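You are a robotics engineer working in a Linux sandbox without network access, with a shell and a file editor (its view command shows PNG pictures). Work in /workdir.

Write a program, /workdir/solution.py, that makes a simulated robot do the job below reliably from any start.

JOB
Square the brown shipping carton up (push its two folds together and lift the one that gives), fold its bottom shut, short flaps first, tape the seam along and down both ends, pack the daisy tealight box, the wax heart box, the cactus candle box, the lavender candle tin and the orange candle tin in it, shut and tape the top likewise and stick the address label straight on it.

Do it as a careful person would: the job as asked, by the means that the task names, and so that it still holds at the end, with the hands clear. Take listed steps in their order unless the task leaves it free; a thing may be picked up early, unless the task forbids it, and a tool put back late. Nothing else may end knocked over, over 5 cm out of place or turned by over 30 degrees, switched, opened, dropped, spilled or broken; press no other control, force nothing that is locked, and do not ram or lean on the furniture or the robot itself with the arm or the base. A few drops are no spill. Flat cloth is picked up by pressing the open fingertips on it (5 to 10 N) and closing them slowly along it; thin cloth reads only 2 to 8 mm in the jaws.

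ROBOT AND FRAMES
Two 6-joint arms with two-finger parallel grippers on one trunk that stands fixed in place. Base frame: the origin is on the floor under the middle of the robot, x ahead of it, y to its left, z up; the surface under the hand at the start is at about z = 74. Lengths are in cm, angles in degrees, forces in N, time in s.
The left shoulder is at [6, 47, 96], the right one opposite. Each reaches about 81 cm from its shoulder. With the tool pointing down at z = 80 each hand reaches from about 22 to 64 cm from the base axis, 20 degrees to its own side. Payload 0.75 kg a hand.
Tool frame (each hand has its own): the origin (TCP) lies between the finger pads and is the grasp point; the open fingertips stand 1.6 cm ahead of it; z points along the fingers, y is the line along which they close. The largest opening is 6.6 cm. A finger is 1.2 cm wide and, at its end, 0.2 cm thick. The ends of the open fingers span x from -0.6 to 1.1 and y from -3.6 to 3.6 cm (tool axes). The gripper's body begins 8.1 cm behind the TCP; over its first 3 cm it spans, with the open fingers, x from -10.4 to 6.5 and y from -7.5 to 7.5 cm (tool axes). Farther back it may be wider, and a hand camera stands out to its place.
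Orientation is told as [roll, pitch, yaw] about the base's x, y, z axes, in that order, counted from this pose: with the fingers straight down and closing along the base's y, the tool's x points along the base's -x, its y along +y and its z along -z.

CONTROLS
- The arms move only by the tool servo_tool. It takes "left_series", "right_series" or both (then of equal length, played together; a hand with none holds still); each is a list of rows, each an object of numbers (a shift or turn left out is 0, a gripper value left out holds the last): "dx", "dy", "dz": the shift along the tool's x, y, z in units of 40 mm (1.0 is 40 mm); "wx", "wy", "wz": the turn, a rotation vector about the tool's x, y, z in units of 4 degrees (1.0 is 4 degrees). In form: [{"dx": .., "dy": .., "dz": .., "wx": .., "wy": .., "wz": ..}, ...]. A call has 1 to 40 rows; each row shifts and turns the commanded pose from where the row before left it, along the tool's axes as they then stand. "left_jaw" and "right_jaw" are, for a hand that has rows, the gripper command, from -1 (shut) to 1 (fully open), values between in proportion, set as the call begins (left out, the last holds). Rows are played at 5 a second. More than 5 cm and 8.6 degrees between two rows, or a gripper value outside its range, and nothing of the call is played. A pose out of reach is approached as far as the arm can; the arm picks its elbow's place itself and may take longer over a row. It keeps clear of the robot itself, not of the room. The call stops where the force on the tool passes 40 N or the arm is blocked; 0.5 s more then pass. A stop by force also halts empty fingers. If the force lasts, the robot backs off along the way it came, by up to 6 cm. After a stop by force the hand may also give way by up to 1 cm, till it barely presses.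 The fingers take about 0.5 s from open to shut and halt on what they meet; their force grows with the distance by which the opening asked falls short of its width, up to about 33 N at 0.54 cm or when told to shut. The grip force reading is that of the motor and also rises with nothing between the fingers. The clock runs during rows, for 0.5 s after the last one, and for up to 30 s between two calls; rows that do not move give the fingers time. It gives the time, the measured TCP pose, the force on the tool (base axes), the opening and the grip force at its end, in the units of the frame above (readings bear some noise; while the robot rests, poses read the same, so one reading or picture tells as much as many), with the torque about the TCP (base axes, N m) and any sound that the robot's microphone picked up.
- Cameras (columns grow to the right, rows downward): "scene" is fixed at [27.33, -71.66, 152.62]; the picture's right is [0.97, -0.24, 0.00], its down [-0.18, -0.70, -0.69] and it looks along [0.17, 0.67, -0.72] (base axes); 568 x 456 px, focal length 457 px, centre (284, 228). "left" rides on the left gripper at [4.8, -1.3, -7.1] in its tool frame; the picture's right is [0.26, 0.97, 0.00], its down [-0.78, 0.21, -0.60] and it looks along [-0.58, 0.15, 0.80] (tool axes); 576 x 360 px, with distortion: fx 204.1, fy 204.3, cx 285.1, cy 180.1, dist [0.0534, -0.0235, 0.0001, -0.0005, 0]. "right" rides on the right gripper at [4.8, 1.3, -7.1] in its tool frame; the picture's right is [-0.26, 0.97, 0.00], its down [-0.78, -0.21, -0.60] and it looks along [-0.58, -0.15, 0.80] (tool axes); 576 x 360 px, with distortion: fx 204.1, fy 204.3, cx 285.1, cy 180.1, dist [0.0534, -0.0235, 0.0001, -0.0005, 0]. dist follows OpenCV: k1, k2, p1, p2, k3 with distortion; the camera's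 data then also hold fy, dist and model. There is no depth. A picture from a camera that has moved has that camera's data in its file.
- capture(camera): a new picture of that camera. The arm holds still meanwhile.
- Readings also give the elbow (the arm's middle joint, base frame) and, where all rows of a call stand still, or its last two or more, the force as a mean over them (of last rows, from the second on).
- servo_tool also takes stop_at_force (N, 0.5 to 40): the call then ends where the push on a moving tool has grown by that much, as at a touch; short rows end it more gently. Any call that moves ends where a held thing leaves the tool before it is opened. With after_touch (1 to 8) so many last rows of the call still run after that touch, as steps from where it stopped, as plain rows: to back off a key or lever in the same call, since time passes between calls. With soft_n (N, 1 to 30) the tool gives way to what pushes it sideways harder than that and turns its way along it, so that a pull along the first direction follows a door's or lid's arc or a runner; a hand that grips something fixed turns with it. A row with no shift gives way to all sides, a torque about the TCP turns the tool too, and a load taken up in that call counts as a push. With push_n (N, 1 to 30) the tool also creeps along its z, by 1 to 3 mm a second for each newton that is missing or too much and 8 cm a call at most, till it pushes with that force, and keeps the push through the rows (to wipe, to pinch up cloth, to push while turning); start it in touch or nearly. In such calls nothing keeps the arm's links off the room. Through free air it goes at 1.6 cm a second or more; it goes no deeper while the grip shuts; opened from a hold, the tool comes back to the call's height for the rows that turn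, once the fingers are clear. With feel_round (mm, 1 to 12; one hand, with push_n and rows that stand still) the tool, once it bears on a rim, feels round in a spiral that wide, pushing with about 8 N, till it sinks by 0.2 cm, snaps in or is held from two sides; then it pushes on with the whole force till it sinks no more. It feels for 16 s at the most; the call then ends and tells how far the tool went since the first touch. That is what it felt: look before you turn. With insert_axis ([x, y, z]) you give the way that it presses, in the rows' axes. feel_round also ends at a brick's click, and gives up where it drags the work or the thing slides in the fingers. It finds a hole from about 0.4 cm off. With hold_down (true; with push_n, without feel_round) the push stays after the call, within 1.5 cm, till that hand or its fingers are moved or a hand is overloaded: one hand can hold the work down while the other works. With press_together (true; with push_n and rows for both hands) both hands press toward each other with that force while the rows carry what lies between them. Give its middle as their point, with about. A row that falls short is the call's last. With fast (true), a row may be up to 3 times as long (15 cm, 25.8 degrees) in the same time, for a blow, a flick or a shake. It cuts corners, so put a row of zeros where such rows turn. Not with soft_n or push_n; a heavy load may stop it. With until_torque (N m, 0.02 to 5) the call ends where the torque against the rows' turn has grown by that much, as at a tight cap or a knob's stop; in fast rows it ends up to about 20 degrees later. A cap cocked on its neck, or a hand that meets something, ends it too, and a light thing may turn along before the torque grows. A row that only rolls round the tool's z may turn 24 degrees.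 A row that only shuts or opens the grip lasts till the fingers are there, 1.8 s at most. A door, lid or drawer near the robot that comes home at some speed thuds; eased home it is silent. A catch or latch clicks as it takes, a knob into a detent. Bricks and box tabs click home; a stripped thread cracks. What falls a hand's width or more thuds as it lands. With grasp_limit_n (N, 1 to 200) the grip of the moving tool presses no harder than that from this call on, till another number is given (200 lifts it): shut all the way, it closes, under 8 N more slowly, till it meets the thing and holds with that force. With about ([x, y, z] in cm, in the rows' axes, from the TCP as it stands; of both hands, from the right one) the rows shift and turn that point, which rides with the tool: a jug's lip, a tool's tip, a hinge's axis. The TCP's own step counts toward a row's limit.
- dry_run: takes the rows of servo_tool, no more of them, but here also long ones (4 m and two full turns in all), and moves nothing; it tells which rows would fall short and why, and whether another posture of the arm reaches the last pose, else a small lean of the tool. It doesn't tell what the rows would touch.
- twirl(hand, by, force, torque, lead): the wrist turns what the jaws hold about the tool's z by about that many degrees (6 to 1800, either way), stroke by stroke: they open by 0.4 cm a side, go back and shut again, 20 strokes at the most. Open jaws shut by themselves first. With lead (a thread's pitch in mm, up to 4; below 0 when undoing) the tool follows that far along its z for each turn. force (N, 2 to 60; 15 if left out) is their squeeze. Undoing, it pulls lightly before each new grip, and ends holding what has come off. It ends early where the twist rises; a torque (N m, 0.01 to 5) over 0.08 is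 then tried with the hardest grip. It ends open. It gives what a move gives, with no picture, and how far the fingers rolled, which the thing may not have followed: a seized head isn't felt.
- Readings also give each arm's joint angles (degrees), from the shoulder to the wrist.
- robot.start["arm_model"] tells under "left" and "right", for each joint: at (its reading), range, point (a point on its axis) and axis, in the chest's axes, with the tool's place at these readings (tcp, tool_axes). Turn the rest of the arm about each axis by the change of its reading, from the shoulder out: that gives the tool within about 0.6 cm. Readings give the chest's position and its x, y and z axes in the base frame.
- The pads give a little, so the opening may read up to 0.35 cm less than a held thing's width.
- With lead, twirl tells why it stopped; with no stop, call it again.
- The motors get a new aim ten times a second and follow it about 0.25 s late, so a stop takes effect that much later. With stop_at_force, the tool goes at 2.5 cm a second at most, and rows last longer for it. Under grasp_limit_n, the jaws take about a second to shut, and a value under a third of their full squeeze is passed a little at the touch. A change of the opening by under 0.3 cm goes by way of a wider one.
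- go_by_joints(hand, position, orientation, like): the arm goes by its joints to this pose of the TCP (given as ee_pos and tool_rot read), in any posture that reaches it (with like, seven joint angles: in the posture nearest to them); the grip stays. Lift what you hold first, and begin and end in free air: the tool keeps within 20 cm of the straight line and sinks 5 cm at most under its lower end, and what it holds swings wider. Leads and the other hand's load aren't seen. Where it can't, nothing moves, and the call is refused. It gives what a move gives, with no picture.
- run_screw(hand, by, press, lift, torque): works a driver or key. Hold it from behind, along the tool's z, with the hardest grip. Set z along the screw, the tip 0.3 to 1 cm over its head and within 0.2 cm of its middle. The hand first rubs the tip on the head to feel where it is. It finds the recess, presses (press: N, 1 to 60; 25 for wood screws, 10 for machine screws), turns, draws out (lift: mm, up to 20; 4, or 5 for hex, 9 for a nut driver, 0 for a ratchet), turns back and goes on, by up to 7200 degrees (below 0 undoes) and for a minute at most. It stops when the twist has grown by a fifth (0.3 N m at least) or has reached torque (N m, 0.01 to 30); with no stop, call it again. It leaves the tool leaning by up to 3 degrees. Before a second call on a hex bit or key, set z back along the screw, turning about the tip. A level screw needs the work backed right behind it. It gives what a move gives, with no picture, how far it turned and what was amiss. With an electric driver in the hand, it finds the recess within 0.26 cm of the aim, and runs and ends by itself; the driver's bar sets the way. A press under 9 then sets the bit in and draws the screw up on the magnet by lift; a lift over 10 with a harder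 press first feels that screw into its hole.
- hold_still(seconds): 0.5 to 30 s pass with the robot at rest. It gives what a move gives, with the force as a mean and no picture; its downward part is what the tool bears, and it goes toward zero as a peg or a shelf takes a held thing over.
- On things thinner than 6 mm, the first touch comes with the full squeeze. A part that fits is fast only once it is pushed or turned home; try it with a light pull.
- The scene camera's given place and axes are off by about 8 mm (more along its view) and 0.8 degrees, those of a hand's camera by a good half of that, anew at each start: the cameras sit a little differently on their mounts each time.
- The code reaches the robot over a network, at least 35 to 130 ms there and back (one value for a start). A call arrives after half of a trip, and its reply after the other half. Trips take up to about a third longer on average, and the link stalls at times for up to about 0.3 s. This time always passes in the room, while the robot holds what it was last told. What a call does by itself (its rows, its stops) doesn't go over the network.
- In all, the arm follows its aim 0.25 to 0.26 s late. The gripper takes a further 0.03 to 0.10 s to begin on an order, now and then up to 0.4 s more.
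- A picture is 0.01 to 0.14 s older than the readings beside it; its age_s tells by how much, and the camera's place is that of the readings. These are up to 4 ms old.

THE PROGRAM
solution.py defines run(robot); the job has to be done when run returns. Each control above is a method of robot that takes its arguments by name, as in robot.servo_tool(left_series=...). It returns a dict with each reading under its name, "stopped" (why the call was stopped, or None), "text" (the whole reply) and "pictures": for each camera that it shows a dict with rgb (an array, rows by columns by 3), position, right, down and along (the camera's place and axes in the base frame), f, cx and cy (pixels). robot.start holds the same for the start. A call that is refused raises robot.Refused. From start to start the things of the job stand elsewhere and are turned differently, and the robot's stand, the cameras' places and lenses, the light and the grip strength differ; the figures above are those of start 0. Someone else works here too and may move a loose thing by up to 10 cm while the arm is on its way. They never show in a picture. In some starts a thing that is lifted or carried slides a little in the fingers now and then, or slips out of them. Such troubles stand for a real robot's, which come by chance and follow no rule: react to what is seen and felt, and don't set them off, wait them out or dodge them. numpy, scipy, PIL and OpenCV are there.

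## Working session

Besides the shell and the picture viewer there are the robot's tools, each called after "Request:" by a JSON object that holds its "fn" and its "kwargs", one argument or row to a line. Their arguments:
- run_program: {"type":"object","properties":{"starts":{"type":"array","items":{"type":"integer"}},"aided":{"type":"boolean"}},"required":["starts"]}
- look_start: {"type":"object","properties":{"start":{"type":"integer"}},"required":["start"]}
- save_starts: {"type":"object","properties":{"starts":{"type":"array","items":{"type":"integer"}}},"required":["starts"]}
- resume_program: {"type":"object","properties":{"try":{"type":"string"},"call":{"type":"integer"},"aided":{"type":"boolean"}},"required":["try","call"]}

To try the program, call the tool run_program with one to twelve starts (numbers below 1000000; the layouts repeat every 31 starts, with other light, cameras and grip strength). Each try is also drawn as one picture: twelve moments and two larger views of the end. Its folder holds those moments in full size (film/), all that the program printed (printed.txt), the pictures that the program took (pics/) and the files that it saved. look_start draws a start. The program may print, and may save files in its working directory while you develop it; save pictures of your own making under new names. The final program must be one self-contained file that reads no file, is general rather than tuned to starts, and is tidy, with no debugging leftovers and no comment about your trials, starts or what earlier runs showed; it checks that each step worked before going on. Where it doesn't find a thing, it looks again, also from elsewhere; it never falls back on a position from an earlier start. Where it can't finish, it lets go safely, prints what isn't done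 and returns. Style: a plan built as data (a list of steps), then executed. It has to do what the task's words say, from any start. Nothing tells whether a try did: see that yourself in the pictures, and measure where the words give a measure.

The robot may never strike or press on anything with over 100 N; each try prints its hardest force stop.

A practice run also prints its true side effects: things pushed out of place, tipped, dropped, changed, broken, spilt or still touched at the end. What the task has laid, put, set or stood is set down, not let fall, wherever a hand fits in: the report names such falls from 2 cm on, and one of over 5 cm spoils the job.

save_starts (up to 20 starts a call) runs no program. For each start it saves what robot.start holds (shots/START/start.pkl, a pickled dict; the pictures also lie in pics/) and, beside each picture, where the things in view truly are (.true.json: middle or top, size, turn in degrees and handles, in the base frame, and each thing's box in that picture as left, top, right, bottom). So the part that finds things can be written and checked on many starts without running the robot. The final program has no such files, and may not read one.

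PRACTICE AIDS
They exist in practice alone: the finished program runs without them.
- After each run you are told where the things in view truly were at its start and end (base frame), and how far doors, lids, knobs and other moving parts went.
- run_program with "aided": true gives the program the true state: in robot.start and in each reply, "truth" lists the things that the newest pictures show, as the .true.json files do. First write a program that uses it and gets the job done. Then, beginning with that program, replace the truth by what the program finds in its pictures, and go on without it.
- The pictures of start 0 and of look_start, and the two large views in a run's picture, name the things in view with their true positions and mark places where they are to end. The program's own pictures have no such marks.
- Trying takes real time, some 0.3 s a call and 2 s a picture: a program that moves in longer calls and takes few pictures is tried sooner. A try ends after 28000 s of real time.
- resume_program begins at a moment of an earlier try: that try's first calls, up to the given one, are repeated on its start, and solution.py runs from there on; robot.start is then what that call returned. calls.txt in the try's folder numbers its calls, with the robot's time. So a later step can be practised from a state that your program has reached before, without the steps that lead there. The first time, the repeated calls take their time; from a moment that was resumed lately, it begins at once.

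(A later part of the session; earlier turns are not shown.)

Request:
{"fn": "run_program", "kwargs": {
  "starts": [143,153,154,155,156,157,158,159,160,161,173,176],
  "aided": true
}}

```text
start 143: the program ran to its end; ended at 1327 s after 757 calls; force stops 0; side effects: none; picture: runs/100_start143/film.png
truly, at the start (base frame, cm): brown shipping carton middle [44.5, -8.2, 74.2], turned -85.0 degrees; daisy tealight box middle [43.9, 28.3, 75.2], turned -94.0 degrees; brown shipping carton inside top [40.1, -8.6, 82.8], turned -85.0 degrees; wax heart box middle [34.9, 22.8, 75.3], turned -31.0 degrees; cactus candle box middle [38.5, 12.0, 76.0], turned 35.0 degrees; lavender candle tin middle [50.1, 14.0, 75.9], turned 69.0 degrees; orange candle tin middle [52.2, 28.8, 75.9], turned -87.0 degrees; address label middle [61.6, 16.9, 81.5], turned -94.0 degrees; brown shipping carton left bottom flap middle [35.3, -5.4, 74.9], turned to 0.0 degrees (shut 90.0, open 0.0); brown shipping carton front bottom flap middle [35.1, -9.0, 74.2], turned to 0.0 degrees (shut 90.0, open 0.0); brown shipping carton left wall middle [44.2, -4.7, 74.9], turned to 2.0 degrees (shut 90.0, open 0.0); brown shipping carton back bottom flap middle [36.5, -25.9, 75.2], turned to 0.0 degrees (shut 90.0, open 0.0); brown shipping carton back wall middle [45.9, -25.2, 75.2], turned to 178.0 degrees (shut 90.0, open 0.0); brown shipping carton left top flap middle [53.2, -4.0, 74.9], turned to 0.0 degrees (shut 90.0, open 0.0); brown shipping carton front top flap middle [53.9, -7.5, 74.2], turned to 0.0 degrees (shut 90.0, open 0.0); brown shipping carton back top flap middle [55.2, -24.4, 75.2], turned to 0.0 degrees (shut 90.0, open 0.0)
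truly, at the end (base frame, cm): brown shipping carton middle [48.5, -18.7, 79.2], turned -77.0 degrees; daisy tealight box middle [41.7, -11.1, 75.9], turned -174.0 degrees; brown shipping carton inside top [40.1, -20.6, 74.8], turned -77.0 degrees; wax heart box middle [45.6, -28.5, 76.0], turned -160.0 degrees; cactus candle box middle [45.6, -21.2, 76.6], turned 12.0 degrees; lavender candle tin middle [34.8, -23.5, 76.4], turned 172.0 degrees; orange candle tin middle [38.0, -19.8, 77.0], turned -42.0 degrees; address label middle [61.6, 16.9, 81.5], turned -94.0 degrees; brown shipping carton back top flap middle [28.5, -23.8, 87.1], turned to -49.9 degrees (shut 90.0, open 0.0); brown shipping carton right top flap middle [42.8, -32.8, 88.2], turned to -0.0 degrees (shut 90.0, open 0.0); brown shipping carton back wall middle [31.7, -23.1, 79.2], turned to 92.1 degrees (shut 90.0, open 0.0); brown shipping carton right wall middle [42.8, -32.8, 79.2], turned to 87.9 degrees (shut 90.0, open 0.0); brown shipping carton left top flap middle [37.4, -9.0, 88.2], turned to 0.0 degrees (shut 90.0, open 0.0); brown shipping carton front top flap middle [51.6, -18.0, 87.2], turned to -47.4 degrees (shut 90.0, open 0.0); brown shipping carton right bottom flap middle [41.7, -28.6, 74.6], turned to 89.8 degrees (shut 90.0, open 0.0); brown shipping carton back bottom flap middle [35.9, -22.1, 74.2], turned to 90.0 degrees (shut 90.0, open 0.0)
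truly, parts that move: brown shipping carton left bottom flap turns from 90 (shut) to 0 (open) degrees: 0 at the start, 0 to 152.7 on the way, 89.8 at the end; brown shipping carton front bottom flap turns from 90 (shut) to 0 (open) degrees: 0 at the start, -1.5 to 90.4 on the way, 90.1 at the end; brown shipping carton left wall turns from 90 (shut) to 0 (open) degrees: 2 at the start, 2 to 135 on the way, 87.9 at the end; brown shipping carton back bottom flap turns from 90 (shut) to 0 (open) degrees: 0 at the start, -1.5 to 90.3 on the way, 90 at the end; brown shipping carton back wall turns from 90 (shut) to 0 (open) degrees: 178 at the start, 45 to 178 on the way, 92.1 at the end; brown shipping carton left top flap turns from 90 (shut) to 0 (open) degrees: 0 at the start, 0 to 0 on the way, 0 at the end; brown shipping carton front top flap turns from 90 (shut) to 0 (open) degrees: 0 at the start, -84.7 to 2.5 on the way, -47.4 at the end; brown shipping carton back top flap turns from 90 (shut) to 0 (open) degrees: 0 at the start, -89 to 2.1 on the way, -49.9 at the end

start 153: the program ran to its end; ended at 1360 s after 676 calls; force stops 0; side effects: none; picture: runs/100_start153/film.png
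truly, at the start (base frame, cm): brown shipping carton middle [43.7, -13.8, 74.2], turned -73.0 degrees; daisy tealight box middle [51.2, 17.9, 75.2], turned 176.0 degrees; brown shipping carton inside top [39.4, -15.1, 82.8], turned -73.0 degrees; wax heart box middle [36.0, 11.6, 75.3], turned -28.0 degrees; cactus candle box middle [45.5, 9.3, 76.0], turned -84.0 degrees; lavender candle tin middle [53.4, 9.1, 75.9], turned 93.0 degrees; orange candle tin middle [64.3, 19.6, 75.9], turned -35.0 degrees; address label middle [62.9, 6.9, 81.5], turned -96.0 degrees; brown shipping carton front bottom flap middle [34.7, -16.6, 74.2], turned to 0.0 degrees (shut 90.0, open 0.0); brown shipping carton left bottom flap middle [34.0, -13.1, 74.9], turned to 0.0 degrees (shut 90.0, open 0.0); brown shipping carton left wall middle [42.6, -10.5, 74.9], turned to 2.0 degrees (shut 90.0, open 0.0); brown shipping carton back bottom flap middle [39.7, -32.8, 75.2], turned to 0.0 degrees (shut 90.0, open 0.0); brown shipping carton back wall middle [48.7, -30.0, 75.2], turned to 178.0 degrees (shut 90.0, open 0.0); brown shipping carton right bottom flap middle [41.2, -36.1, 74.5], turned to -0.0 degrees (shut 90.0, open 0.0); brown shipping carton right wall middle [49.7, -33.4, 74.5], turned to 2.0 degrees (shut 90.0, open 0.0); brown shipping carton left top flap middle [51.2, -7.8, 74.9], turned to 0.0 degrees (shut 90.0, open 0.0)
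truly, at the end (base frame, cm): brown shipping carton middle [46.9, -11.1, 79.2], turned -49.0 degrees; address label middle [36.1, -18.1, 84.5], turned -139.0 degrees; brown shipping carton back top flap middle [37.0, -19.7, 84.3], turned to 90.2 degrees (shut 90.0, open 0.0); brown shipping carton right top flap middle [45.5, -22.8, 83.9], turned to 89.9 degrees (shut 90.0, open 0.0); brown shipping carton back wall middle [33.8, -22.5, 79.2], turned to 90.1 degrees (shut 90.0, open 0.0); brown shipping carton front top flap middle [43.6, -14.0, 84.3], turned to 90.2 degrees (shut 90.0, open 0.0); brown shipping carton right wall middle [48.3, -26.0, 79.2], turned to 89.9 degrees (shut 90.0, open 0.0); brown shipping carton left top flap middle [35.1, -10.9, 83.9], turned to 89.9 degrees (shut 90.0, open 0.0); brown shipping carton left wall middle [32.3, -7.7, 79.2], turned to 89.9 degrees (shut 90.0, open 0.0)
truly, parts that move: brown shipping carton front bottom flap turns from 90 (shut) to 0 (open) degrees: 0 at the start, 0 to 90.6 on the way, 90 at the end; brown shipping carton left bottom flap turns from 90 (shut) to 0 (open) degrees: 0 at the start, 0 to 151.1 on the way, 89.7 at the end; brown shipping carton left wall turns from 90 (shut) to 0 (open) degrees: 2 at the start, 2 to 135 on the way, 89.9 at the end; brown shipping carton back bottom flap turns from 90 (shut) to 0 (open) degrees: 0 at the start, 0 to 90.6 on the way, 90 at the end; brown shipping carton back wall turns from 90 (shut) to 0 (open) degrees: 178 at the start, 45 to 178 on the way, 90.1 at the end; brown shipping carton right bottom flap turns from 90 (shut) to 0 (open) degrees: -0 at the start, -0 to 150.1 on the way, 89.8 at the end; brown shipping carton right wall turns from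 90 (shut) to 0 (open) degrees: 2 at the start, 2 to 135 on the way, 89.9 at the end; brown shipping carton left top flap turns from 90 (shut) to 0 (open) degrees: 0 at the start, 0 to 141.7 on the way, 89.9 at the end

start 154: the program ran to its end; ended at 506 s after 264 calls; force stops 0; side effects: none; picture: runs/100_start154/film.png
truly, at the start (base frame, cm): daisy tealight box middle [46.3, 20.4, 75.2], turned 145.0 degrees; brown shipping carton inside top [45.3, -13.5, 82.8], turned -90.0 degrees; wax heart box middle [36.8, 16.5, 75.3], turned -87.0 degrees; cactus candle box middle [34.3, 7.5, 76.0], turned 51.0 degrees; lavender candle tin middle [46.3, 5.5, 75.9], turned -90.0 degrees; orange candle tin middle [63.4, 19.4, 75.9], turned 30.0 degrees; address label middle [60.8, 8.0, 81.5], turned -90.0 degrees; brown shipping carton left bottom flap middle [40.8, -10.0, 74.9], turned to 0.0 degrees (shut 90.0, open 0.0); brown shipping carton front bottom flap middle [40.4, -13.5, 74.2], turned to 0.0 degrees (shut 90.0, open 0.0); brown shipping carton left wall middle [49.8, -10.0, 74.9], turned to 2.0 degrees (shut 90.0, open 0.0); brown shipping carton back bottom flap middle [40.4, -30.5, 75.2], turned to 0.0 degrees (shut 90.0, open 0.0); brown shipping carton right bottom flap middle [40.8, -34.0, 74.5], turned to -0.0 degrees (shut 90.0, open 0.0); brown shipping carton back wall middle [49.8, -30.5, 75.2], turned to 178.0 degrees (shut 90.0, open 0.0); brown shipping carton left top flap middle [58.8, -10.0, 74.9], turned to 0.0 degrees (shut 90.0, open 0.0); brown shipping carton front top flap middle [59.2, -13.5, 74.2], turned to 0.0 degrees (shut 90.0, open 0.0); brown shipping carton right wall middle [49.8, -34.0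, 74.5], turned to 2.0 degrees (shut 90.0, open 0.0)
truly, at the end (base frame, cm): brown shipping carton middle [33.0, -23.0, 87.6], turned -49.0 degrees; daisy tealight box middle [46.3, 20.4, 75.2], turned 145.0 degrees; wax heart box middle [36.8, 16.5, 75.3], turned -87.0 degrees; cactus candle box middle [34.3, 7.5, 76.0], turned 51.0 degrees; lavender candle tin middle [42.1, 4.7, 75.9], turned -90.0 degrees; orange candle tin middle [63.4, 19.4, 75.9], turned 30.0 degrees; address label middle [60.8, 8.0, 81.5], turned -90.0 degrees; brown shipping carton front bottom flap middle [35.7, -20.7, 95.3], turned to 53.4 degrees (shut 90.0, open 0.0); label feeder middle [63.4, 8.0, 77.7], turned -90.0 degrees; brown shipping carton left bottom flap middle [34.6, -11.7, 92.3], turned to 89.7 degrees (shut 90.0, open 0.0); brown shipping carton back bottom flap middle [44.0, -14.4, 95.3], turned to 53.5 degrees (shut 90.0, open 0.0); brown shipping carton right bottom flap middle [45.1, -23.4, 92.1], turned to 93.1 degrees (shut 90.0, open 0.0); brown shipping carton left wall middle [31.9, -8.3, 87.6], turned to 87.9 degrees (shut 90.0, open 0.0); brown shipping carton right wall middle [47.8, -26.8, 87.6], turned to 87.9 degrees (shut 90.0, open 0.0); brown shipping carton back wall middle [46.6, -12.1, 87.6], turned to 92.1 degrees (shut 90.0, open 0.0); brown shipping carton front top flap middle [33.1, -22.9, 78.3], turned to 1.6 degrees (shut 90.0, open 0.0)
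truly, parts that move: brown shipping carton left bottom flap turns from 90 (shut) to 0 (open) degrees: 0 at the start, 0 to 148.3 on the way, 89.7 at the end; brown shipping carton front bottom flap turns from 90 (shut) to 0 (open) degrees: 0 at the start, 0 to 90.4 on the way, 53.4 at the end; brown shipping carton left wall turns from 90 (shut) to 0 (open) degrees: 2 at the start, 2 to 135 on the way, 87.9 at the end; brown shipping carton back bottom flap turns from 90 (shut) to 0 (open) degrees: 0 at the start, -0.2 to 90.4 on the way, 53.5 at the end; brown shipping carton right bottom flap turns from 90 (shut) to 0 (open) degrees: -0 at the start, -0 to 154.2 on the way, 93.1 at the end; brown shipping carton back wall turns from 90 (shut) to 0 (open) degrees: 178 at the start, 45 to 178 on the way, 92.1 at the end; brown shipping carton left top flap turns from 90 (shut) to 0 (open) degrees: 0 at the start, 0 to 0 on the way, 0 at the end; brown shipping carton front top flap turns from 90 (shut) to 0 (open) degrees: 0 at the start, -0.3 to 6.4 on the way, 1.6 at the end

start 155: the program ran to its end; ended at 1385 s after 670 calls; force stops 0; side effects: none; picture: runs/100_start155/film.png
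truly, at the start (base frame, cm): brown shipping carton middle [44.3, -13.3, 74.2], turned -73.0 degrees; daisy tealight box middle [44.3, 22.4, 75.2], turned -118.0 degrees; brown shipping carton inside top [40.0, -14.6, 82.8], turned -73.0 degrees; wax heart box middle [33.8, 15.2, 75.3], turned 15.0 degrees; cactus candle box middle [48.7, 12.1, 76.0], turned 119.0 degrees; lavender candle tin middle [31.0, 5.6, 75.9], turned 174.0 degrees; orange candle tin middle [59.4, 23.6, 75.9], turned -81.0 degrees; address label middle [58.9, 12.2, 81.5], turned -92.0 degrees; brown shipping carton left bottom flap middle [34.6, -12.6, 74.9], turned to 0.0 degrees (shut 90.0, open 0.0); brown shipping carton front bottom flap middle [35.3, -16.1, 74.2], turned to 0.0 degrees (shut 90.0, open 0.0); brown shipping carton left wall middle [43.2, -10.0, 74.9], turned to 2.0 degrees (shut 90.0, open 0.0); brown shipping carton left top flap middle [51.8, -7.3, 74.9], turned to 0.0 degrees (shut 90.0, open 0.0); label feeder middle [61.5, 12.1, 77.7], turned -92.0 degrees; brown shipping carton front top flap middle [53.2, -10.5, 74.2], turned to 0.0 degrees (shut 90.0, open 0.0); brown shipping carton back bottom flap middle [40.4, -32.3, 75.2], turned to 0.0 degrees (shut 90.0, open 0.0); brown shipping carton back wall middle [49.3, -29.5, 75.2], turned to 178.0 degrees (shut 90.0, open 0.0)
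truly, at the end (base frame, cm): brown shipping carton middle [46.8, -11.2, 79.2], turned -50.0 degrees; address label middle [36.0, -18.0, 84.5], turned -139.0 degrees; brown shipping carton back top flap middle [36.8, -19.7, 84.3], turned to 90.3 degrees (shut 90.0, open 0.0); brown shipping carton left top flap middle [35.1, -10.8, 83.9], turned to 90.0 degrees (shut 90.0, open 0.0); brown shipping carton back wall middle [33.5, -22.4, 79.2], turned to 90.4 degrees (shut 90.0, open 0.0); brown shipping carton front top flap middle [43.5, -14.0, 84.3], turned to 90.2 degrees (shut 90.0, open 0.0); brown shipping carton left wall middle [32.3, -7.5, 79.2], turned to 89.6 degrees (shut 90.0, open 0.0); brown shipping carton right top flap middle [45.2, -22.9, 83.9], turned to 90.0 degrees (shut 90.0, open 0.0); brown shipping carton right wall middle [48.0, -26.2, 79.2], turned to 89.6 degrees (shut 90.0, open 0.0)
truly, parts that move: brown shipping carton left bottom flap turns from 90 (shut) to 0 (open) degrees: 0 at the start, 0 to 148.1 on the way, 89.7 at the end; brown shipping carton front bottom flap turns from 90 (shut) to 0 (open) degrees: 0 at the start, 0 to 90.4 on the way, 90 at the end; brown shipping carton left wall turns from 90 (shut) to 0 (open) degrees: 2 at the start, 2 to 135 on the way, 89.6 at the end; brown shipping carton left top flap turns from 90 (shut) to 0 (open) degrees: 0 at the start, 0 to 141.5 on the way, 90 at the end; brown shipping carton front top flap turns from 90 (shut) to 0 (open) degrees: 0 at the start, -87.4 to 90.3 on the way, 90.2 at the end; brown shipping carton back bottom flap turns from 90 (shut) to 0 (open) degrees: 0 at the start, 0 to 90.4 on the way, 90 at the end; brown shipping carton back wall turns from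 90 (shut) to 0 (open) degrees: 178 at the start, 45 to 178 on the way, 90.4 at the end; brown shipping carton right bottom flap turns from 90 (shut) to 0 (open) degrees: -0 at the start, -0 to 154.2 on the way, 89.8 at the end

start 156: the program ran to its end; ended at 1315 s after 670 calls; force stops 0; side effects: none; picture: runs/100_start156/film.png
truly, at the start (base frame, cm): brown shipping carton middle [44.2, -13.5, 74.2], turned -72.0 degrees; daisy tealight box middle [40.8, 21.3, 75.2], turned 110.0 degrees; brown shipping carton inside top [40.0, -14.9, 82.8], turned -72.0 degrees; wax heart box middle [30.5, 24.0, 75.3], turned 120.0 degrees; cactus candle box middle [30.5, 8.7, 76.0], turned -74.0 degrees; lavender candle tin middle [41.4, 10.2, 75.9], turned -99.0 degrees; orange candle tin middle [53.1, 23.5, 75.9], turned 91.0 degrees; address label middle [54.3, 11.8, 81.5], turned -83.0 degrees; brown shipping carton left bottom flap middle [34.6, -13.0, 74.9], turned to 0.0 degrees (shut 90.0, open 0.0); brown shipping carton front bottom flap middle [35.3, -16.4, 74.2], turned to 0.0 degrees (shut 90.0, open 0.0); brown shipping carton left wall middle [43.1, -10.2, 74.9], turned to 2.0 degrees (shut 90.0, open 0.0); label feeder middle [56.9, 12.1, 77.7], turned -83.0 degrees; brown shipping carton back bottom flap middle [40.6, -32.6, 75.2], turned to 0.0 degrees (shut 90.0, open 0.0); brown shipping carton left top flap middle [51.7, -7.4, 74.9], turned to 0.0 degrees (shut 90.0, open 0.0); brown shipping carton back wall middle [49.5, -29.7, 75.2], turned to 178.0 degrees (shut 90.0, open 0.0); brown shipping carton front top flap middle [53.2, -10.6, 74.2], turned to 0.0 degrees (shut 90.0, open 0.0)
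truly, at the end (base frame, cm): brown shipping carton middle [47.5, -11.4, 79.2], turned -48.0 degrees; address label middle [37.0, -18.6, 84.5], turned -138.0 degrees; brown shipping carton back top flap middle [37.8, -20.1, 84.3], turned to 90.2 degrees (shut 90.0, open 0.0); brown shipping carton right top flap middle [46.3, -23.1, 83.9], turned to 89.9 degrees (shut 90.0, open 0.0); brown shipping carton back wall middle [34.6, -23.0, 79.2], turned to 90.3 degrees (shut 90.0, open 0.0); brown shipping carton front top flap middle [44.3, -14.3, 84.3], turned to 90.2 degrees (shut 90.0, open 0.0); brown shipping carton right wall middle [49.1, -26.3, 79.2], turned to 89.7 degrees (shut 90.0, open 0.0); brown shipping carton left top flap middle [35.9, -11.3, 83.9], turned to 89.9 degrees (shut 90.0, open 0.0); red tape gun middle [51.1, -53.2, 76.9], turned 28.0 degrees; brown shipping carton left wall middle [33.0, -8.1, 79.2], turned to 89.7 degrees (shut 90.0, open 0.0)
truly, parts that move: brown shipping carton left bottom flap turns from 90 (shut) to 0 (open) degrees: 0 at the start, 0 to 147.7 on the way, 89.7 at the end; brown shipping carton front bottom flap turns from 90 (shut) to 0 (open) degrees: 0 at the start, -1.5 to 90.4 on the way, 90 at the end; brown shipping carton left wall turns from 90 (shut) to 0 (open) degrees: 2 at the start, 2 to 135 on the way, 89.7 at the end; brown shipping carton back bottom flap turns from 90 (shut) to 0 (open) degrees: 0 at the start, -1.5 to 90.4 on the way, 90 at the end; brown shipping carton left top flap turns from 90 (shut) to 0 (open) degrees: 0 at the start, 0 to 141.4 on the way, 89.9 at the end; brown shipping carton back wall turns from 90 (shut) to 0 (open) degrees: 178 at the start, 45 to 178 on the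 way, 90.3 at the end; brown shipping carton front top flap turns from 90 (shut) to 0 (open) degrees: 0 at the start, -84.7 to 90.3 on the way, 90.2 at the end; brown shipping carton right bottom flap turns from 90 (shut) to 0 (open) degrees: -0 at the start, -0 to 155.9 on the way, 89.8 at the end

start 157: the program ran to its end; ended at 1305 s after 649 calls; force stops 0; side effects: none; picture: runs/100_start157/film.png
truly, at the start (base frame, cm): brown shipping carton middle [37.9, -17.0, 74.2], turned -66.0 degrees; daisy tealight box middle [39.5, 12.3, 75.2], turned -99.0 degrees; brown shipping carton inside top [33.9, -18.8, 82.8], turned -66.0 degrees; wax heart box middle [29.9, 15.2, 75.3], turned -34.0 degrees; cactus candle box middle [29.3, 6.4, 76.0], turned -87.0 degrees; lavender candle tin middle [47.9, 6.3, 75.9], turned -117.0 degrees; orange candle tin middle [47.6, 17.8, 75.9], turned -172.0 degrees; address label middle [59.6, 8.3, 81.5], turned -102.0 degrees; brown shipping carton left bottom flap middle [28.3, -17.5, 74.9], turned to 0.0 degrees (shut 90.0, open 0.0); brown shipping carton left top flap middle [44.7, -10.1, 74.9], turned to 0.0 degrees (shut 90.0, open 0.0); brown shipping carton left wall middle [36.5, -13.8, 74.9], turned to 2.0 degrees (shut 90.0, open 0.0); brown shipping carton front bottom flap middle [29.4, -20.9, 74.2], turned to 0.0 degrees (shut 90.0, open 0.0); label feeder middle [62.1, 7.8, 77.7], turned -102.0 degrees; brown shipping carton front top flap middle [46.5, -13.1, 74.2], turned to 0.0 degrees (shut 90.0, open 0.0); brown shipping carton back bottom flap middle [36.4, -36.3, 75.2], turned to 0.0 degrees (shut 90.0, open 0.0); brown shipping carton back wall middle [44.9, -32.5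, 75.2], turned to 178.0 degrees (shut 90.0, open 0.0)
truly, at the end (base frame, cm): brown shipping carton middle [47.1, -11.6, 79.2], turned -50.0 degrees; address label middle [36.1, -18.6, 84.5], turned -139.0 degrees; brown shipping carton back top flap middle [37.2, -20.1, 84.3], turned to 90.3 degrees (shut 90.0, open 0.0); brown shipping carton right top flap middle [45.6, -23.2, 83.9], turned to 90.0 degrees (shut 90.0, open 0.0); brown shipping carton back wall middle [33.9, -22.8, 79.2], turned to 90.2 degrees (shut 90.0, open 0.0); brown shipping carton front top flap middle [43.8, -14.4, 84.3], turned to 90.2 degrees (shut 90.0, open 0.0); brown shipping carton left top flap middle [35.4, -11.2, 83.9], turned to 90.0 degrees (shut 90.0, open 0.0); brown shipping carton right wall middle [48.4, -26.5, 79.2], turned to 89.8 degrees (shut 90.0, open 0.0); brown shipping carton left wall middle [32.6, -7.9, 79.2], turned to 89.8 degrees (shut 90.0, open 0.0); red tape gun middle [47.0, -57.1, 76.9], turned -2.0 degrees
truly, parts that move: brown shipping carton left bottom flap turns from 90 (shut) to 0 (open) degrees: 0 at the start, 0 to 150.8 on the way, 89.7 at the end; brown shipping carton left top flap turns from 90 (shut) to 0 (open) degrees: 0 at the start, 0 to 141.3 on the way, 90 at the end; brown shipping carton left wall turns from 90 (shut) to 0 (open) degrees: 2 at the start, 2 to 135 on the way, 89.8 at the end; brown shipping carton front bottom flap turns from 90 (shut) to 0 (open) degrees: 0 at the start, 0 to 90.4 on the way, 90.1 at the end; brown shipping carton front top flap turns from 90 (shut) to 0 (open) degrees: 0 at the start, -84.2 to 90.3 on the way, 90.2 at the end; brown shipping carton back bottom flap turns from 90 (shut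) to 0 (open) degrees: 0 at the start, 0 to 90.4 on the way, 90 at the end; brown shipping carton back wall turns from 90 (shut) to 0 (open) degrees: 178 at the start, 45 to 178 on the way, 90.2 at the end; brown shipping carton right bottom flap turns from 90 (shut) to 0 (open) degrees: -0 at the start, -0 to 152.2 on the way, 89.8 at the end

start 158: the program ran to its end; ended at 1562 s after 844 calls; force stops 1, the hardest at 41 N; side effects: parcel label is still touched; parcel label does not stay where it was left; picture: runs/100_start158/film.png
truly, at the start (base frame, cm): brown shipping carton middle [49.8, -2.7, 74.2], turned -79.0 degrees; daisy tealight box middle [49.2, 28.1, 75.2], turned -32.0 degrees; brown shipping carton inside top [45.4, -3.5, 82.8], turned -79.0 degrees; wax heart box middle [37.0, 28.2, 75.3], turned 90.0 degrees; cactus candle box middle [40.9, 14.6, 76.0], turned 174.0 degrees; lavender candle tin middle [52.3, 18.1, 75.9], turned -145.0 degrees; orange candle tin middle [63.7, 30.6, 75.9], turned 106.0 degrees; address label middle [64.4, 18.6, 81.5], turned -105.0 degrees; label feeder middle [66.9, 17.9, 77.7], turned -105.0 degrees; brown shipping carton left bottom flap middle [40.3, -0.9, 74.9], turned to 0.0 degrees (shut 90.0, open 0.0); brown shipping carton front bottom flap middle [40.6, -4.4, 74.2], turned to 0.0 degrees (shut 90.0, open 0.0); brown shipping carton left wall middle [49.2, 0.7, 74.9], turned to 2.0 degrees (shut 90.0, open 0.0); brown shipping carton left top flap middle [58.0, 2.4, 74.9], turned to 0.0 degrees (shut 90.0, open 0.0); brown shipping carton back bottom flap middle [43.7, -21.1, 75.2], turned to 0.0 degrees (shut 90.0, open 0.0); brown shipping carton front top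 flap middle [59.0, -1.0, 74.2], turned to 0.0 degrees (shut 90.0, open 0.0); brown shipping carton back wall middle [52.9, -19.4, 75.2], turned to 178.0 degrees (shut 90.0, open 0.0)
truly, at the end (base frame, cm): brown shipping carton middle [46.8, -11.2, 79.2], turned -49.0 degrees; address label middle [57.4, 27.4, 93.9], turned -44.0 degrees; brown shipping carton front top flap middle [43.5, -14.1, 84.3], turned to 90.3 degrees (shut 90.0, open 0.0); brown shipping carton right top flap middle [45.4, -22.9, 83.9], turned to 90.0 degrees (shut 90.0, open 0.0); brown shipping carton back top flap middle [37.0, -19.9, 84.3], turned to 90.1 degrees (shut 90.0, open 0.0); brown shipping carton right wall middle [48.3, -26.2, 79.2], turned to 89.6 degrees (shut 90.0, open 0.0); brown shipping carton left wall middle [32.2, -7.8, 79.2], turned to 89.6 degrees (shut 90.0, open 0.0); brown shipping carton back wall middle [33.8, -22.7, 79.2], turned to 90.4 degrees (shut 90.0, open 0.0); label feeder middle [67.0, 17.8, 77.7], turned -105.0 degrees; carton leaflet middle [83.4, -13.6, 87.3], turned -94.0 degrees; care cards box middle [87.8, 24.0, 77.0], turned -92.0 degrees; red tape gun middle [55.6, -48.9, 76.9], turned 16.0 degrees
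truly, parts that move: brown shipping carton left bottom flap turns from 90 (shut) to 0 (open) degrees: 0 at the start, 0 to 150.7 on the way, 89.8 at the end; brown shipping carton front bottom flap turns from 90 (shut) to 0 (open) degrees: 0 at the start, -1.5 to 90.5 on the way, 90 at the end; brown shipping carton left wall turns from 90 (shut) to 0 (open) degrees: 2 at the start, 2 to 135 on the way, 89.6 at the end; brown shipping carton left top flap turns from 90 (shut) to 0 (open) degrees: 0 at the start, 0 to 141.6 on the way, 90 at the end; brown shipping carton back bottom flap turns from 90 (shut) to 0 (open) degrees: 0 at the start, -1.2 to 90.4 on the way, 90 at the end; brown shipping carton front top flap turns from 90 (shut) to 0 (open) degrees: 0 at the start, -85.6 to 90.3 on the way, 90.3 at the end; brown shipping carton back wall turns from 90 (shut) to 0 (open) degrees: 178 at the start, 45 to 178 on the way, 90.4 at the end; brown shipping carton back top flap turns from 90 (shut) to 0 (open) degrees: 0 at the start, -90 to 90.3 on the way, 90.1 at the end

start 159: the program ran to its end; ended at 1351 s after 672 calls; force stops 0; side effects: none; picture: runs/100_start159/film.png
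truly, at the start (base frame, cm): brown shipping carton middle [41.4, -9.1, 74.2], turned -90.0 degrees; daisy tealight box middle [45.7, 24.0, 75.2], turned -33.0 degrees; brown shipping carton inside top [36.9, -9.0, 82.8], turned -90.0 degrees; wax heart box middle [33.9, 23.8, 75.3], turned -17.0 degrees; cactus candle box middle [36.0, 11.3, 76.0], turned -90.0 degrees; lavender candle tin middle [45.3, 10.8, 75.9], turned 19.0 degrees; orange candle tin middle [62.4, 26.5, 75.9], turned -16.0 degrees; address label middle [57.6, 14.6, 81.5], turned -102.0 degrees; brown shipping carton left bottom flap middle [32.4, -5.5, 74.9], turned to 0.0 degrees (shut 90.0, open 0.0); brown shipping carton front bottom flap middle [32.0, -9.0, 74.2], turned to 0.0 degrees (shut 90.0, open 0.0); brown shipping carton left wall middle [41.4, -5.5, 74.9], turned to 2.0 degrees (shut 90.0, open 0.0); brown shipping carton back bottom flap middle [32.0, -26.0, 75.2], turned to 0.0 degrees (shut 90.0, open 0.0); brown shipping carton back wall middle [41.3, -26.0, 75.2], turned to 178.0 degrees (shut 90.0, open 0.0); brown shipping carton left top flap middle [50.4, -5.6, 74.9], turned to 0.0 degrees (shut 90.0, open 0.0); brown shipping carton front top flap middle [50.7, -9.1, 74.2], turned to 0.0 degrees (shut 90.0, open 0.0); brown shipping carton right bottom flap middle [32.3, -29.5, 74.5], turned to -0.0 degrees (shut 90.0, open 0.0)
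truly, at the end (base frame, cm): brown shipping carton middle [46.7, -11.5, 79.2], turned -48.0 degrees; address label middle [36.1, -18.5, 84.5], turned -138.0 degrees; brown shipping carton back top flap middle [37.0, -20.2, 84.3], turned to 90.2 degrees (shut 90.0, open 0.0); brown shipping carton left top flap middle [35.1, -11.4, 83.9], turned to 90.0 degrees (shut 90.0, open 0.0); brown shipping carton back wall middle [33.8, -23.1, 79.2], turned to 90.3 degrees (shut 90.0, open 0.0); brown shipping carton front top flap middle [43.5, -14.3, 84.3], turned to 90.2 degrees (shut 90.0, open 0.0); brown shipping carton left wall middle [32.2, -8.2, 79.2], turned to 89.7 degrees (shut 90.0, open 0.0); brown shipping carton right top flap middle [45.5, -23.1, 83.9], turned to 90.0 degrees (shut 90.0, open 0.0); brown shipping carton right wall middle [48.4, -26.4, 79.2], turned to 89.7 degrees (shut 90.0, open 0.0)
truly, parts that move: brown shipping carton left bottom flap turns from 90 (shut) to 0 (open) degrees: 0 at the start, 0 to 147.2 on the way, 89.7 at the end; brown shipping carton front bottom flap turns from 90 (shut) to 0 (open) degrees: 0 at the start, 0 to 90.4 on the way, 90 at the end; brown shipping carton left wall turns from 90 (shut) to 0 (open) degrees: 2 at the start, 2 to 135 on the way, 89.7 at the end; brown shipping carton back bottom flap turns from 90 (shut) to 0 (open) degrees: 0 at the start, 0 to 90.3 on the way, 90 at the end; brown shipping carton back wall turns from 90 (shut) to 0 (open) degrees: 178 at the start, 45 to 178 on the way, 90.3 at the end; brown shipping carton left top flap turns from 90 (shut) to 0 (open) degrees: 0 at the start, 0 to 141.5 on the way, 90 at the end; brown shipping carton front top flap turns from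 90 (shut) to 0 (open) degrees: 0 at the start, -83.6 to 90.3 on the way, 90.2 at the end; brown shipping carton right bottom flap turns from 90 (shut) to 0 (open) degrees: -0 at the start, -0 to 150.7 on the way, 89.8 at the end

start 160: the program ran to its end; ended at 1337 s after 671 calls; force stops 0; side effects: none; picture: runs/100_start160/film.png
truly, at the start (base frame, cm): brown shipping carton middle [49.1, -11.5, 74.2], turned -95.0 degrees; daisy tealight box middle [51.1, 17.7, 75.2], turned 110.0 degrees; brown shipping carton inside top [44.7, -11.0, 82.8], turned -95.0 degrees; wax heart box middle [39.2, 19.6, 75.3], turned 85.0 degrees; cactus candle box middle [40.7, 11.1, 76.0], turned 176.0 degrees; lavender candle tin middle [32.8, -4.4, 75.9], turned -4.0 degrees; orange candle tin middle [68.5, 21.3, 75.9], turned 46.0 degrees; address label middle [62.6, 7.4, 81.5], turned -72.0 degrees; brown shipping carton front bottom flap middle [39.8, -10.6, 74.2], turned to 0.0 degrees (shut 90.0, open 0.0); brown shipping carton left bottom flap middle [40.5, -7.1, 74.9], turned to 0.0 degrees (shut 90.0, open 0.0); brown shipping carton left wall middle [49.4, -8.0, 74.9], turned to 2.0 degrees (shut 90.0, open 0.0); brown shipping carton back bottom flap middle [38.1, -27.5, 75.2], turned to 0.0 degrees (shut 90.0, open 0.0); brown shipping carton back wall middle [47.5, -28.4, 75.2], turned to 178.0 degrees (shut 90.0, open 0.0); brown shipping carton left top flap middle [58.4, -8.8, 74.9], turned to 0.0 degrees (shut 90.0, open 0.0); brown shipping carton front top flap middle [58.4, -12.4, 74.2], turned to 0.0 degrees (shut 90.0, open 0.0); brown shipping carton back top flap middle [56.8, -29.3, 75.2], turned to 0.0 degrees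 (shut 90.0, open 0.0)
truly, at the end (base frame, cm): brown shipping carton middle [46.8, -10.6, 79.2], turned -49.0 degrees; address label middle [36.0, -17.6, 84.5], turned -138.0 degrees; brown shipping carton right top flap middle [45.5, -22.2, 83.9], turned to 89.9 degrees (shut 90.0, open 0.0); brown shipping carton back top flap middle [37.0, -19.2, 84.3], turned to 90.2 degrees (shut 90.0, open 0.0); red tape gun middle [51.2, -56.5, 76.9], turned 1.0 degrees; brown shipping carton right wall middle [48.3, -25.5, 79.2], turned to 89.8 degrees (shut 90.0, open 0.0); brown shipping carton back wall middle [33.8, -22.1, 79.2], turned to 90.2 degrees (shut 90.0, open 0.0); brown shipping carton front top flap middle [43.6, -13.4, 84.3], turned to 90.2 degrees (shut 90.0, open 0.0)
truly, parts that move: brown shipping carton front bottom flap turns from 90 (shut) to 0 (open) degrees: 0 at the start, 0 to 90.4 on the way, 90 at the end; brown shipping carton left bottom flap turns from 90 (shut) to 0 (open) degrees: 0 at the start, 0 to 154.2 on the way, 89.8 at the end; brown shipping carton left wall turns from 90 (shut) to 0 (open) degrees: 2 at the start, 2 to 135 on the way, 89.8 at the end; brown shipping carton back bottom flap turns from 90 (shut) to 0 (open) degrees: 0 at the start, 0 to 90.4 on the way, 90 at the end; brown shipping carton back wall turns from 90 (shut) to 0 (open) degrees: 178 at the start, 45 to 178 on the way, 90.2 at the end; brown shipping carton left top flap turns from 90 (shut) to 0 (open) degrees: 0 at the start, 0 to 141.3 on the way, 89.9 at the end; brown shipping carton front top flap turns from 90 (shut) to 0 (open) degrees: 0 at the start, -83.6 to 90.3 on the way, 90.2 at the end; brown shipping carton back top flap turns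 from 90 (shut) to 0 (open) degrees: 0 at the start, -91 to 90.3 on the way, 90.2 at the end

start 161: the program ran to its end; ended at 1537 s after 746 calls; force stops 0; side effects: none; picture: runs/100_start161/film.png
truly, at the start (base frame, cm): brown shipping carton middle [40.8, -13.6, 74.2], turned -86.0 degrees; daisy tealight box middle [46.2, 21.8, 75.2], turned -91.0 degrees; brown shipping carton inside top [36.3, -13.9, 82.8], turned -86.0 degrees; wax heart box middle [34.6, 19.2, 75.3], turned 26.0 degrees; cactus candle box middle [34.1, 8.0, 76.0], turned -143.0 degrees; lavender candle tin middle [48.3, 7.9, 75.9], turned -92.0 degrees; orange candle tin middle [56.1, 24.3, 75.9], turned 119.0 degrees; address label middle [57.7, 12.3, 81.5], turned -94.0 degrees; brown shipping carton left bottom flap middle [31.6, -10.7, 74.9], turned to 0.0 degrees (shut 90.0, open 0.0); brown shipping carton front bottom flap middle [31.4, -14.2, 74.2], turned to 0.0 degrees (shut 90.0, open 0.0); label feeder middle [60.3, 12.1, 77.7], turned -94.0 degrees; brown shipping carton left wall middle [40.6, -10.1, 74.9], turned to 2.0 degrees (shut 90.0, open 0.0); brown shipping carton back bottom flap middle [32.6, -31.2, 75.2], turned to 0.0 degrees (shut 90.0, open 0.0); brown shipping carton left top flap middle [49.5, -9.5, 74.9], turned to 0.0 degrees (shut 90.0, open 0.0); brown shipping carton back wall middle [41.9, -30.5, 75.2], turned to 178.0 degrees (shut 90.0, open 0.0); brown shipping carton front top flap middle [50.1, -13.0, 74.2], turned to 0.0 degrees (shut 90.0, open 0.0)
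truly, at the end (base frame, cm): brown shipping carton middle [47.4, -11.8, 79.2], turned -48.0 degrees; address label middle [36.7, -19.2, 84.5], turned -137.0 degrees; brown shipping carton back top flap middle [37.8, -20.6, 84.3], turned to 90.2 degrees (shut 90.0, open 0.0); brown shipping carton left top flap middle [35.8, -11.8, 83.9], turned to 89.9 degrees (shut 90.0, open 0.0); brown shipping carton back wall middle [34.5, -23.5, 79.2], turned to 90.4 degrees (shut 90.0, open 0.0); brown shipping carton left wall middle [32.9, -8.6, 79.2], turned to 89.6 degrees (shut 90.0, open 0.0); brown shipping carton front top flap middle [44.2, -14.7, 84.3], turned to 90.2 degrees (shut 90.0, open 0.0); brown shipping carton right top flap middle [46.2, -23.5, 83.9], turned to 89.9 degrees (shut 90.0, open 0.0)
truly, parts that move: brown shipping carton left bottom flap turns from 90 (shut) to 0 (open) degrees: 0 at the start, -0.2 to 150.2 on the way, 89.7 at the end; brown shipping carton front bottom flap turns from 90 (shut) to 0 (open) degrees: 0 at the start, 0 to 90.3 on the way, 90 at the end; brown shipping carton left wall turns from 90 (shut) to 0 (open) degrees: 2 at the start, 2 to 135 on the way, 89.6 at the end; brown shipping carton back bottom flap turns from 90 (shut) to 0 (open) degrees: 0 at the start, 0 to 90.3 on the way, 90 at the end; brown shipping carton left top flap turns from 90 (shut) to 0 (open) degrees: 0 at the start, 0 to 141.5 on the way, 89.9 at the end; brown shipping carton back wall turns from 90 (shut) to 0 (open) degrees: 178 at the start, 45 to 178 on the way, 90.4 at the end; brown shipping carton front top flap turns from 90 (shut) to 0 (open) degrees: 0 at the start, -83.1 to 90.3 on the way, 90.2 at the end; brown shipping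 carton right bottom flap turns from 90 (shut) to 0 (open) degrees: -0 at the start, -0 to 149 on the way, 89.8 at the end

start 173: the program ran to its end; ended at 1286 s after 662 calls; force stops 0; side effects: none; picture: runs/100_start173/film.png
truly, at the start (base frame, cm): brown shipping carton middle [39.7, -12.4, 74.2], turned -82.0 degrees; daisy tealight box middle [39.8, 20.1, 75.2], turned -25.0 degrees; brown shipping carton inside top [35.3, -13.1, 82.8], turned -82.0 degrees; wax heart box middle [28.7, 15.2, 75.3], turned -85.0 degrees; cactus candle box middle [30.0, 6.1, 76.0], turned -100.0 degrees; lavender candle tin middle [43.9, 6.1, 75.9], turned 92.0 degrees; orange candle tin middle [54.2, 25.0, 75.9], turned -9.0 degrees; address label middle [53.0, 10.6, 81.5], turned -80.0 degrees; brown shipping carton left wall middle [39.2, -9.0, 74.9], turned to 2.0 degrees (shut 90.0, open 0.0); brown shipping carton front bottom flap middle [30.5, -13.8, 74.2], turned to 0.0 degrees (shut 90.0, open 0.0); brown shipping carton left bottom flap middle [30.3, -10.3, 74.9], turned to 0.0 degrees (shut 90.0, open 0.0); brown shipping carton back wall middle [42.2, -29.3, 75.2], turned to 178.0 degrees (shut 90.0, open 0.0); brown shipping carton back bottom flap middle [33.0, -30.6, 75.2], turned to 0.0 degrees (shut 90.0, open 0.0); brown shipping carton front top flap middle [49.0, -11.1, 74.2], turned to 0.0 degrees (shut 90.0, open 0.0); brown shipping carton left top flap middle [48.1, -7.7, 74.9], turned to 0.0 degrees (shut 90.0, open 0.0); brown shipping carton back top flap middle [51.5, -27.9, 75.2], turned to 0.0 degrees (shut 90.0, open 0.0)
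truly, at the end (base frame, cm): brown shipping carton middle [47.1, -10.9, 79.2], turned -49.0 degrees; address label middle [36.4, -18.0, 84.5], turned -139.0 degrees; red tape gun middle [42.3, -60.1, 76.9], turned -3.0 degrees; brown shipping carton right top flap middle [45.8, -22.6, 83.9], turned to 89.9 degrees (shut 90.0, open 0.0); brown shipping carton back top flap middle [37.4, -19.6, 84.3], turned to 90.2 degrees (shut 90.0, open 0.0); brown shipping carton back wall middle [34.1, -22.4, 79.2], turned to 90.3 degrees (shut 90.0, open 0.0); brown shipping carton right wall middle [48.7, -25.8, 79.2], turned to 89.7 degrees (shut 90.0, open 0.0); brown shipping carton front top flap middle [43.9, -13.7, 84.3], turned to 90.2 degrees (shut 90.0, open 0.0); brown shipping carton left wall middle [32.5, -7.5, 79.2], turned to 89.7 degrees (shut 90.0, open 0.0); brown shipping carton left top flap middle [35.4, -10.8, 83.9], turned to 89.9 degrees (shut 90.0, open 0.0)
truly, parts that move: brown shipping carton left wall turns from 90 (shut) to 0 (open) degrees: 2 at the start, 2 to 135 on the way, 89.7 at the end; brown shipping carton front bottom flap turns from 90 (shut) to 0 (open) degrees: 0 at the start, 0 to 90.5 on the way, 90 at the end; brown shipping carton left bottom flap turns from 90 (shut) to 0 (open) degrees: 0 at the start, 0 to 150.1 on the way, 89.7 at the end; brown shipping carton back wall turns from 90 (shut) to 0 (open) degrees: 178 at the start, 45 to 178 on the way, 90.3 at the end; brown shipping carton back bottom flap turns from 90 (shut) to 0 (open) degrees: 0 at the start, 0 to 90.4 on the way, 90 at the end; brown shipping carton front top flap turns from 90 (shut) to 0 (open) degrees: 0 at the start, -85.1 to 90.3 on the way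, 90.2 at the end; brown shipping carton left top flap turns from 90 (shut) to 0 (open) degrees: 0 at the start, 0 to 141.4 on the way, 89.9 at the end; brown shipping carton back top flap turns from 90 (shut) to 0 (open) degrees: 0 at the start, -90.1 to 90.3 on the way, 90.2 at the end

start 176: the program ran to its end; ended at 1608 s after 814 calls; force stops 0; side effects: none; picture: runs/100_start176/film.png
truly, at the start (base frame, cm): brown shipping carton middle [51.1, -18.5, 74.2], turned -96.0 degrees; daisy tealight box middle [40.4, 10.0, 75.2], turned 85.0 degrees; brown shipping carton inside top [46.7, -18.0, 82.8], turned -96.0 degrees; wax heart box middle [30.9, 9.6, 75.3], turned -54.0 degrees; cactus candle box middle [32.2, -2.2, 76.0], turned -49.0 degrees; lavender candle tin middle [47.1, -1.5, 75.9], turned -106.0 degrees; orange candle tin middle [51.3, 14.8, 75.9], turned 28.0 degrees; address label middle [55.8, 3.0, 81.5], turned -90.0 degrees; brown shipping carton left bottom flap middle [42.6, -14.1, 74.9], turned to 0.0 degrees (shut 90.0, open 0.0); brown shipping carton front bottom flap middle [41.8, -17.5, 74.2], turned to 0.0 degrees (shut 90.0, open 0.0); brown shipping carton left wall middle [51.5, -15.0, 74.9], turned to 2.0 degrees (shut 90.0, open 0.0); brown shipping carton back bottom flap middle [40.1, -34.4, 75.2], turned to 0.0 degrees (shut 90.0, open 0.0); brown shipping carton back wall middle [49.4, -35.4, 75.2], turned to 178.0 degrees (shut 90.0, open 0.0); brown shipping carton left top flap middle [60.4, -15.9, 74.9], turned to 0.0 degrees (shut 90.0, open 0.0); brown shipping carton front top flap middle [60.5, -19.5, 74.2], turned to 0.0 degrees (shut 90.0, open 0.0); label feeder middle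 [58.4, 3.0, 77.7], turned -90.0 degrees
truly, at the end (base frame, cm): brown shipping carton middle [46.5, -11.3, 79.2], turned -49.0 degrees; address label middle [56.6, 3.0, 83.1], turned -90.0 degrees; brown shipping carton left top flap middle [34.8, -11.0, 83.9], turned to 90.0 degrees (shut 90.0, open 0.0); brown shipping carton front top flap middle [43.2, -14.1, 84.3], turned to 90.3 degrees (shut 90.0, open 0.0); brown shipping carton left wall middle [32.0, -7.7, 79.2], turned to 89.6 degrees (shut 90.0, open 0.0); brown shipping carton back top flap middle [36.7, -19.8, 84.3], turned to 90.1 degrees (shut 90.0, open 0.0); brown shipping carton right top flap middle [45.0, -22.9, 83.9], turned to 90.0 degrees (shut 90.0, open 0.0); brown shipping carton back wall middle [33.4, -22.6, 79.2], turned to 90.4 degrees (shut 90.0, open 0.0); brown shipping carton right wall middle [47.9, -26.2, 79.2], turned to 89.6 degrees (shut 90.0, open 0.0); label feeder middle [58.4, 3.0, 77.7], turned -90.0 degrees
truly, parts that move: brown shipping carton left bottom flap turns from 90 (shut) to 0 (open) degrees: 0 at the start, 0 to 146.4 on the way, 89.7 at the end; brown shipping carton front bottom flap turns from 90 (shut) to 0 (open) degrees: 0 at the start, 0 to 90.3 on the way, 90 at the end; brown shipping carton left wall turns from 90 (shut) to 0 (open) degrees: 2 at the start, 2 to 135 on the way, 89.6 at the end; brown shipping carton back bottom flap turns from 90 (shut) to 0 (open) degrees: 0 at the start, 0 to 90.3 on the way, 90 at the end; brown shipping carton back wall turns from 90 (shut) to 0 (open) degrees: 178 at the start, 45 to 178 on the way, 90.4 at the end; brown shipping carton left top flap turns from 90 (shut) to 0 (open) degrees: 0 at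 the start, 0 to 141.5 on the way, 90 at the end; brown shipping carton front top flap turns from 90 (shut) to 0 (open) degrees: 0 at the start, -85.5 to 90.3 on the way, 90.3 at the end; brown shipping carton back top flap turns from 90 (shut) to 0 (open) degrees: 0 at the start, -88.6 to 90.3 on the way, 90.1 at the end
```

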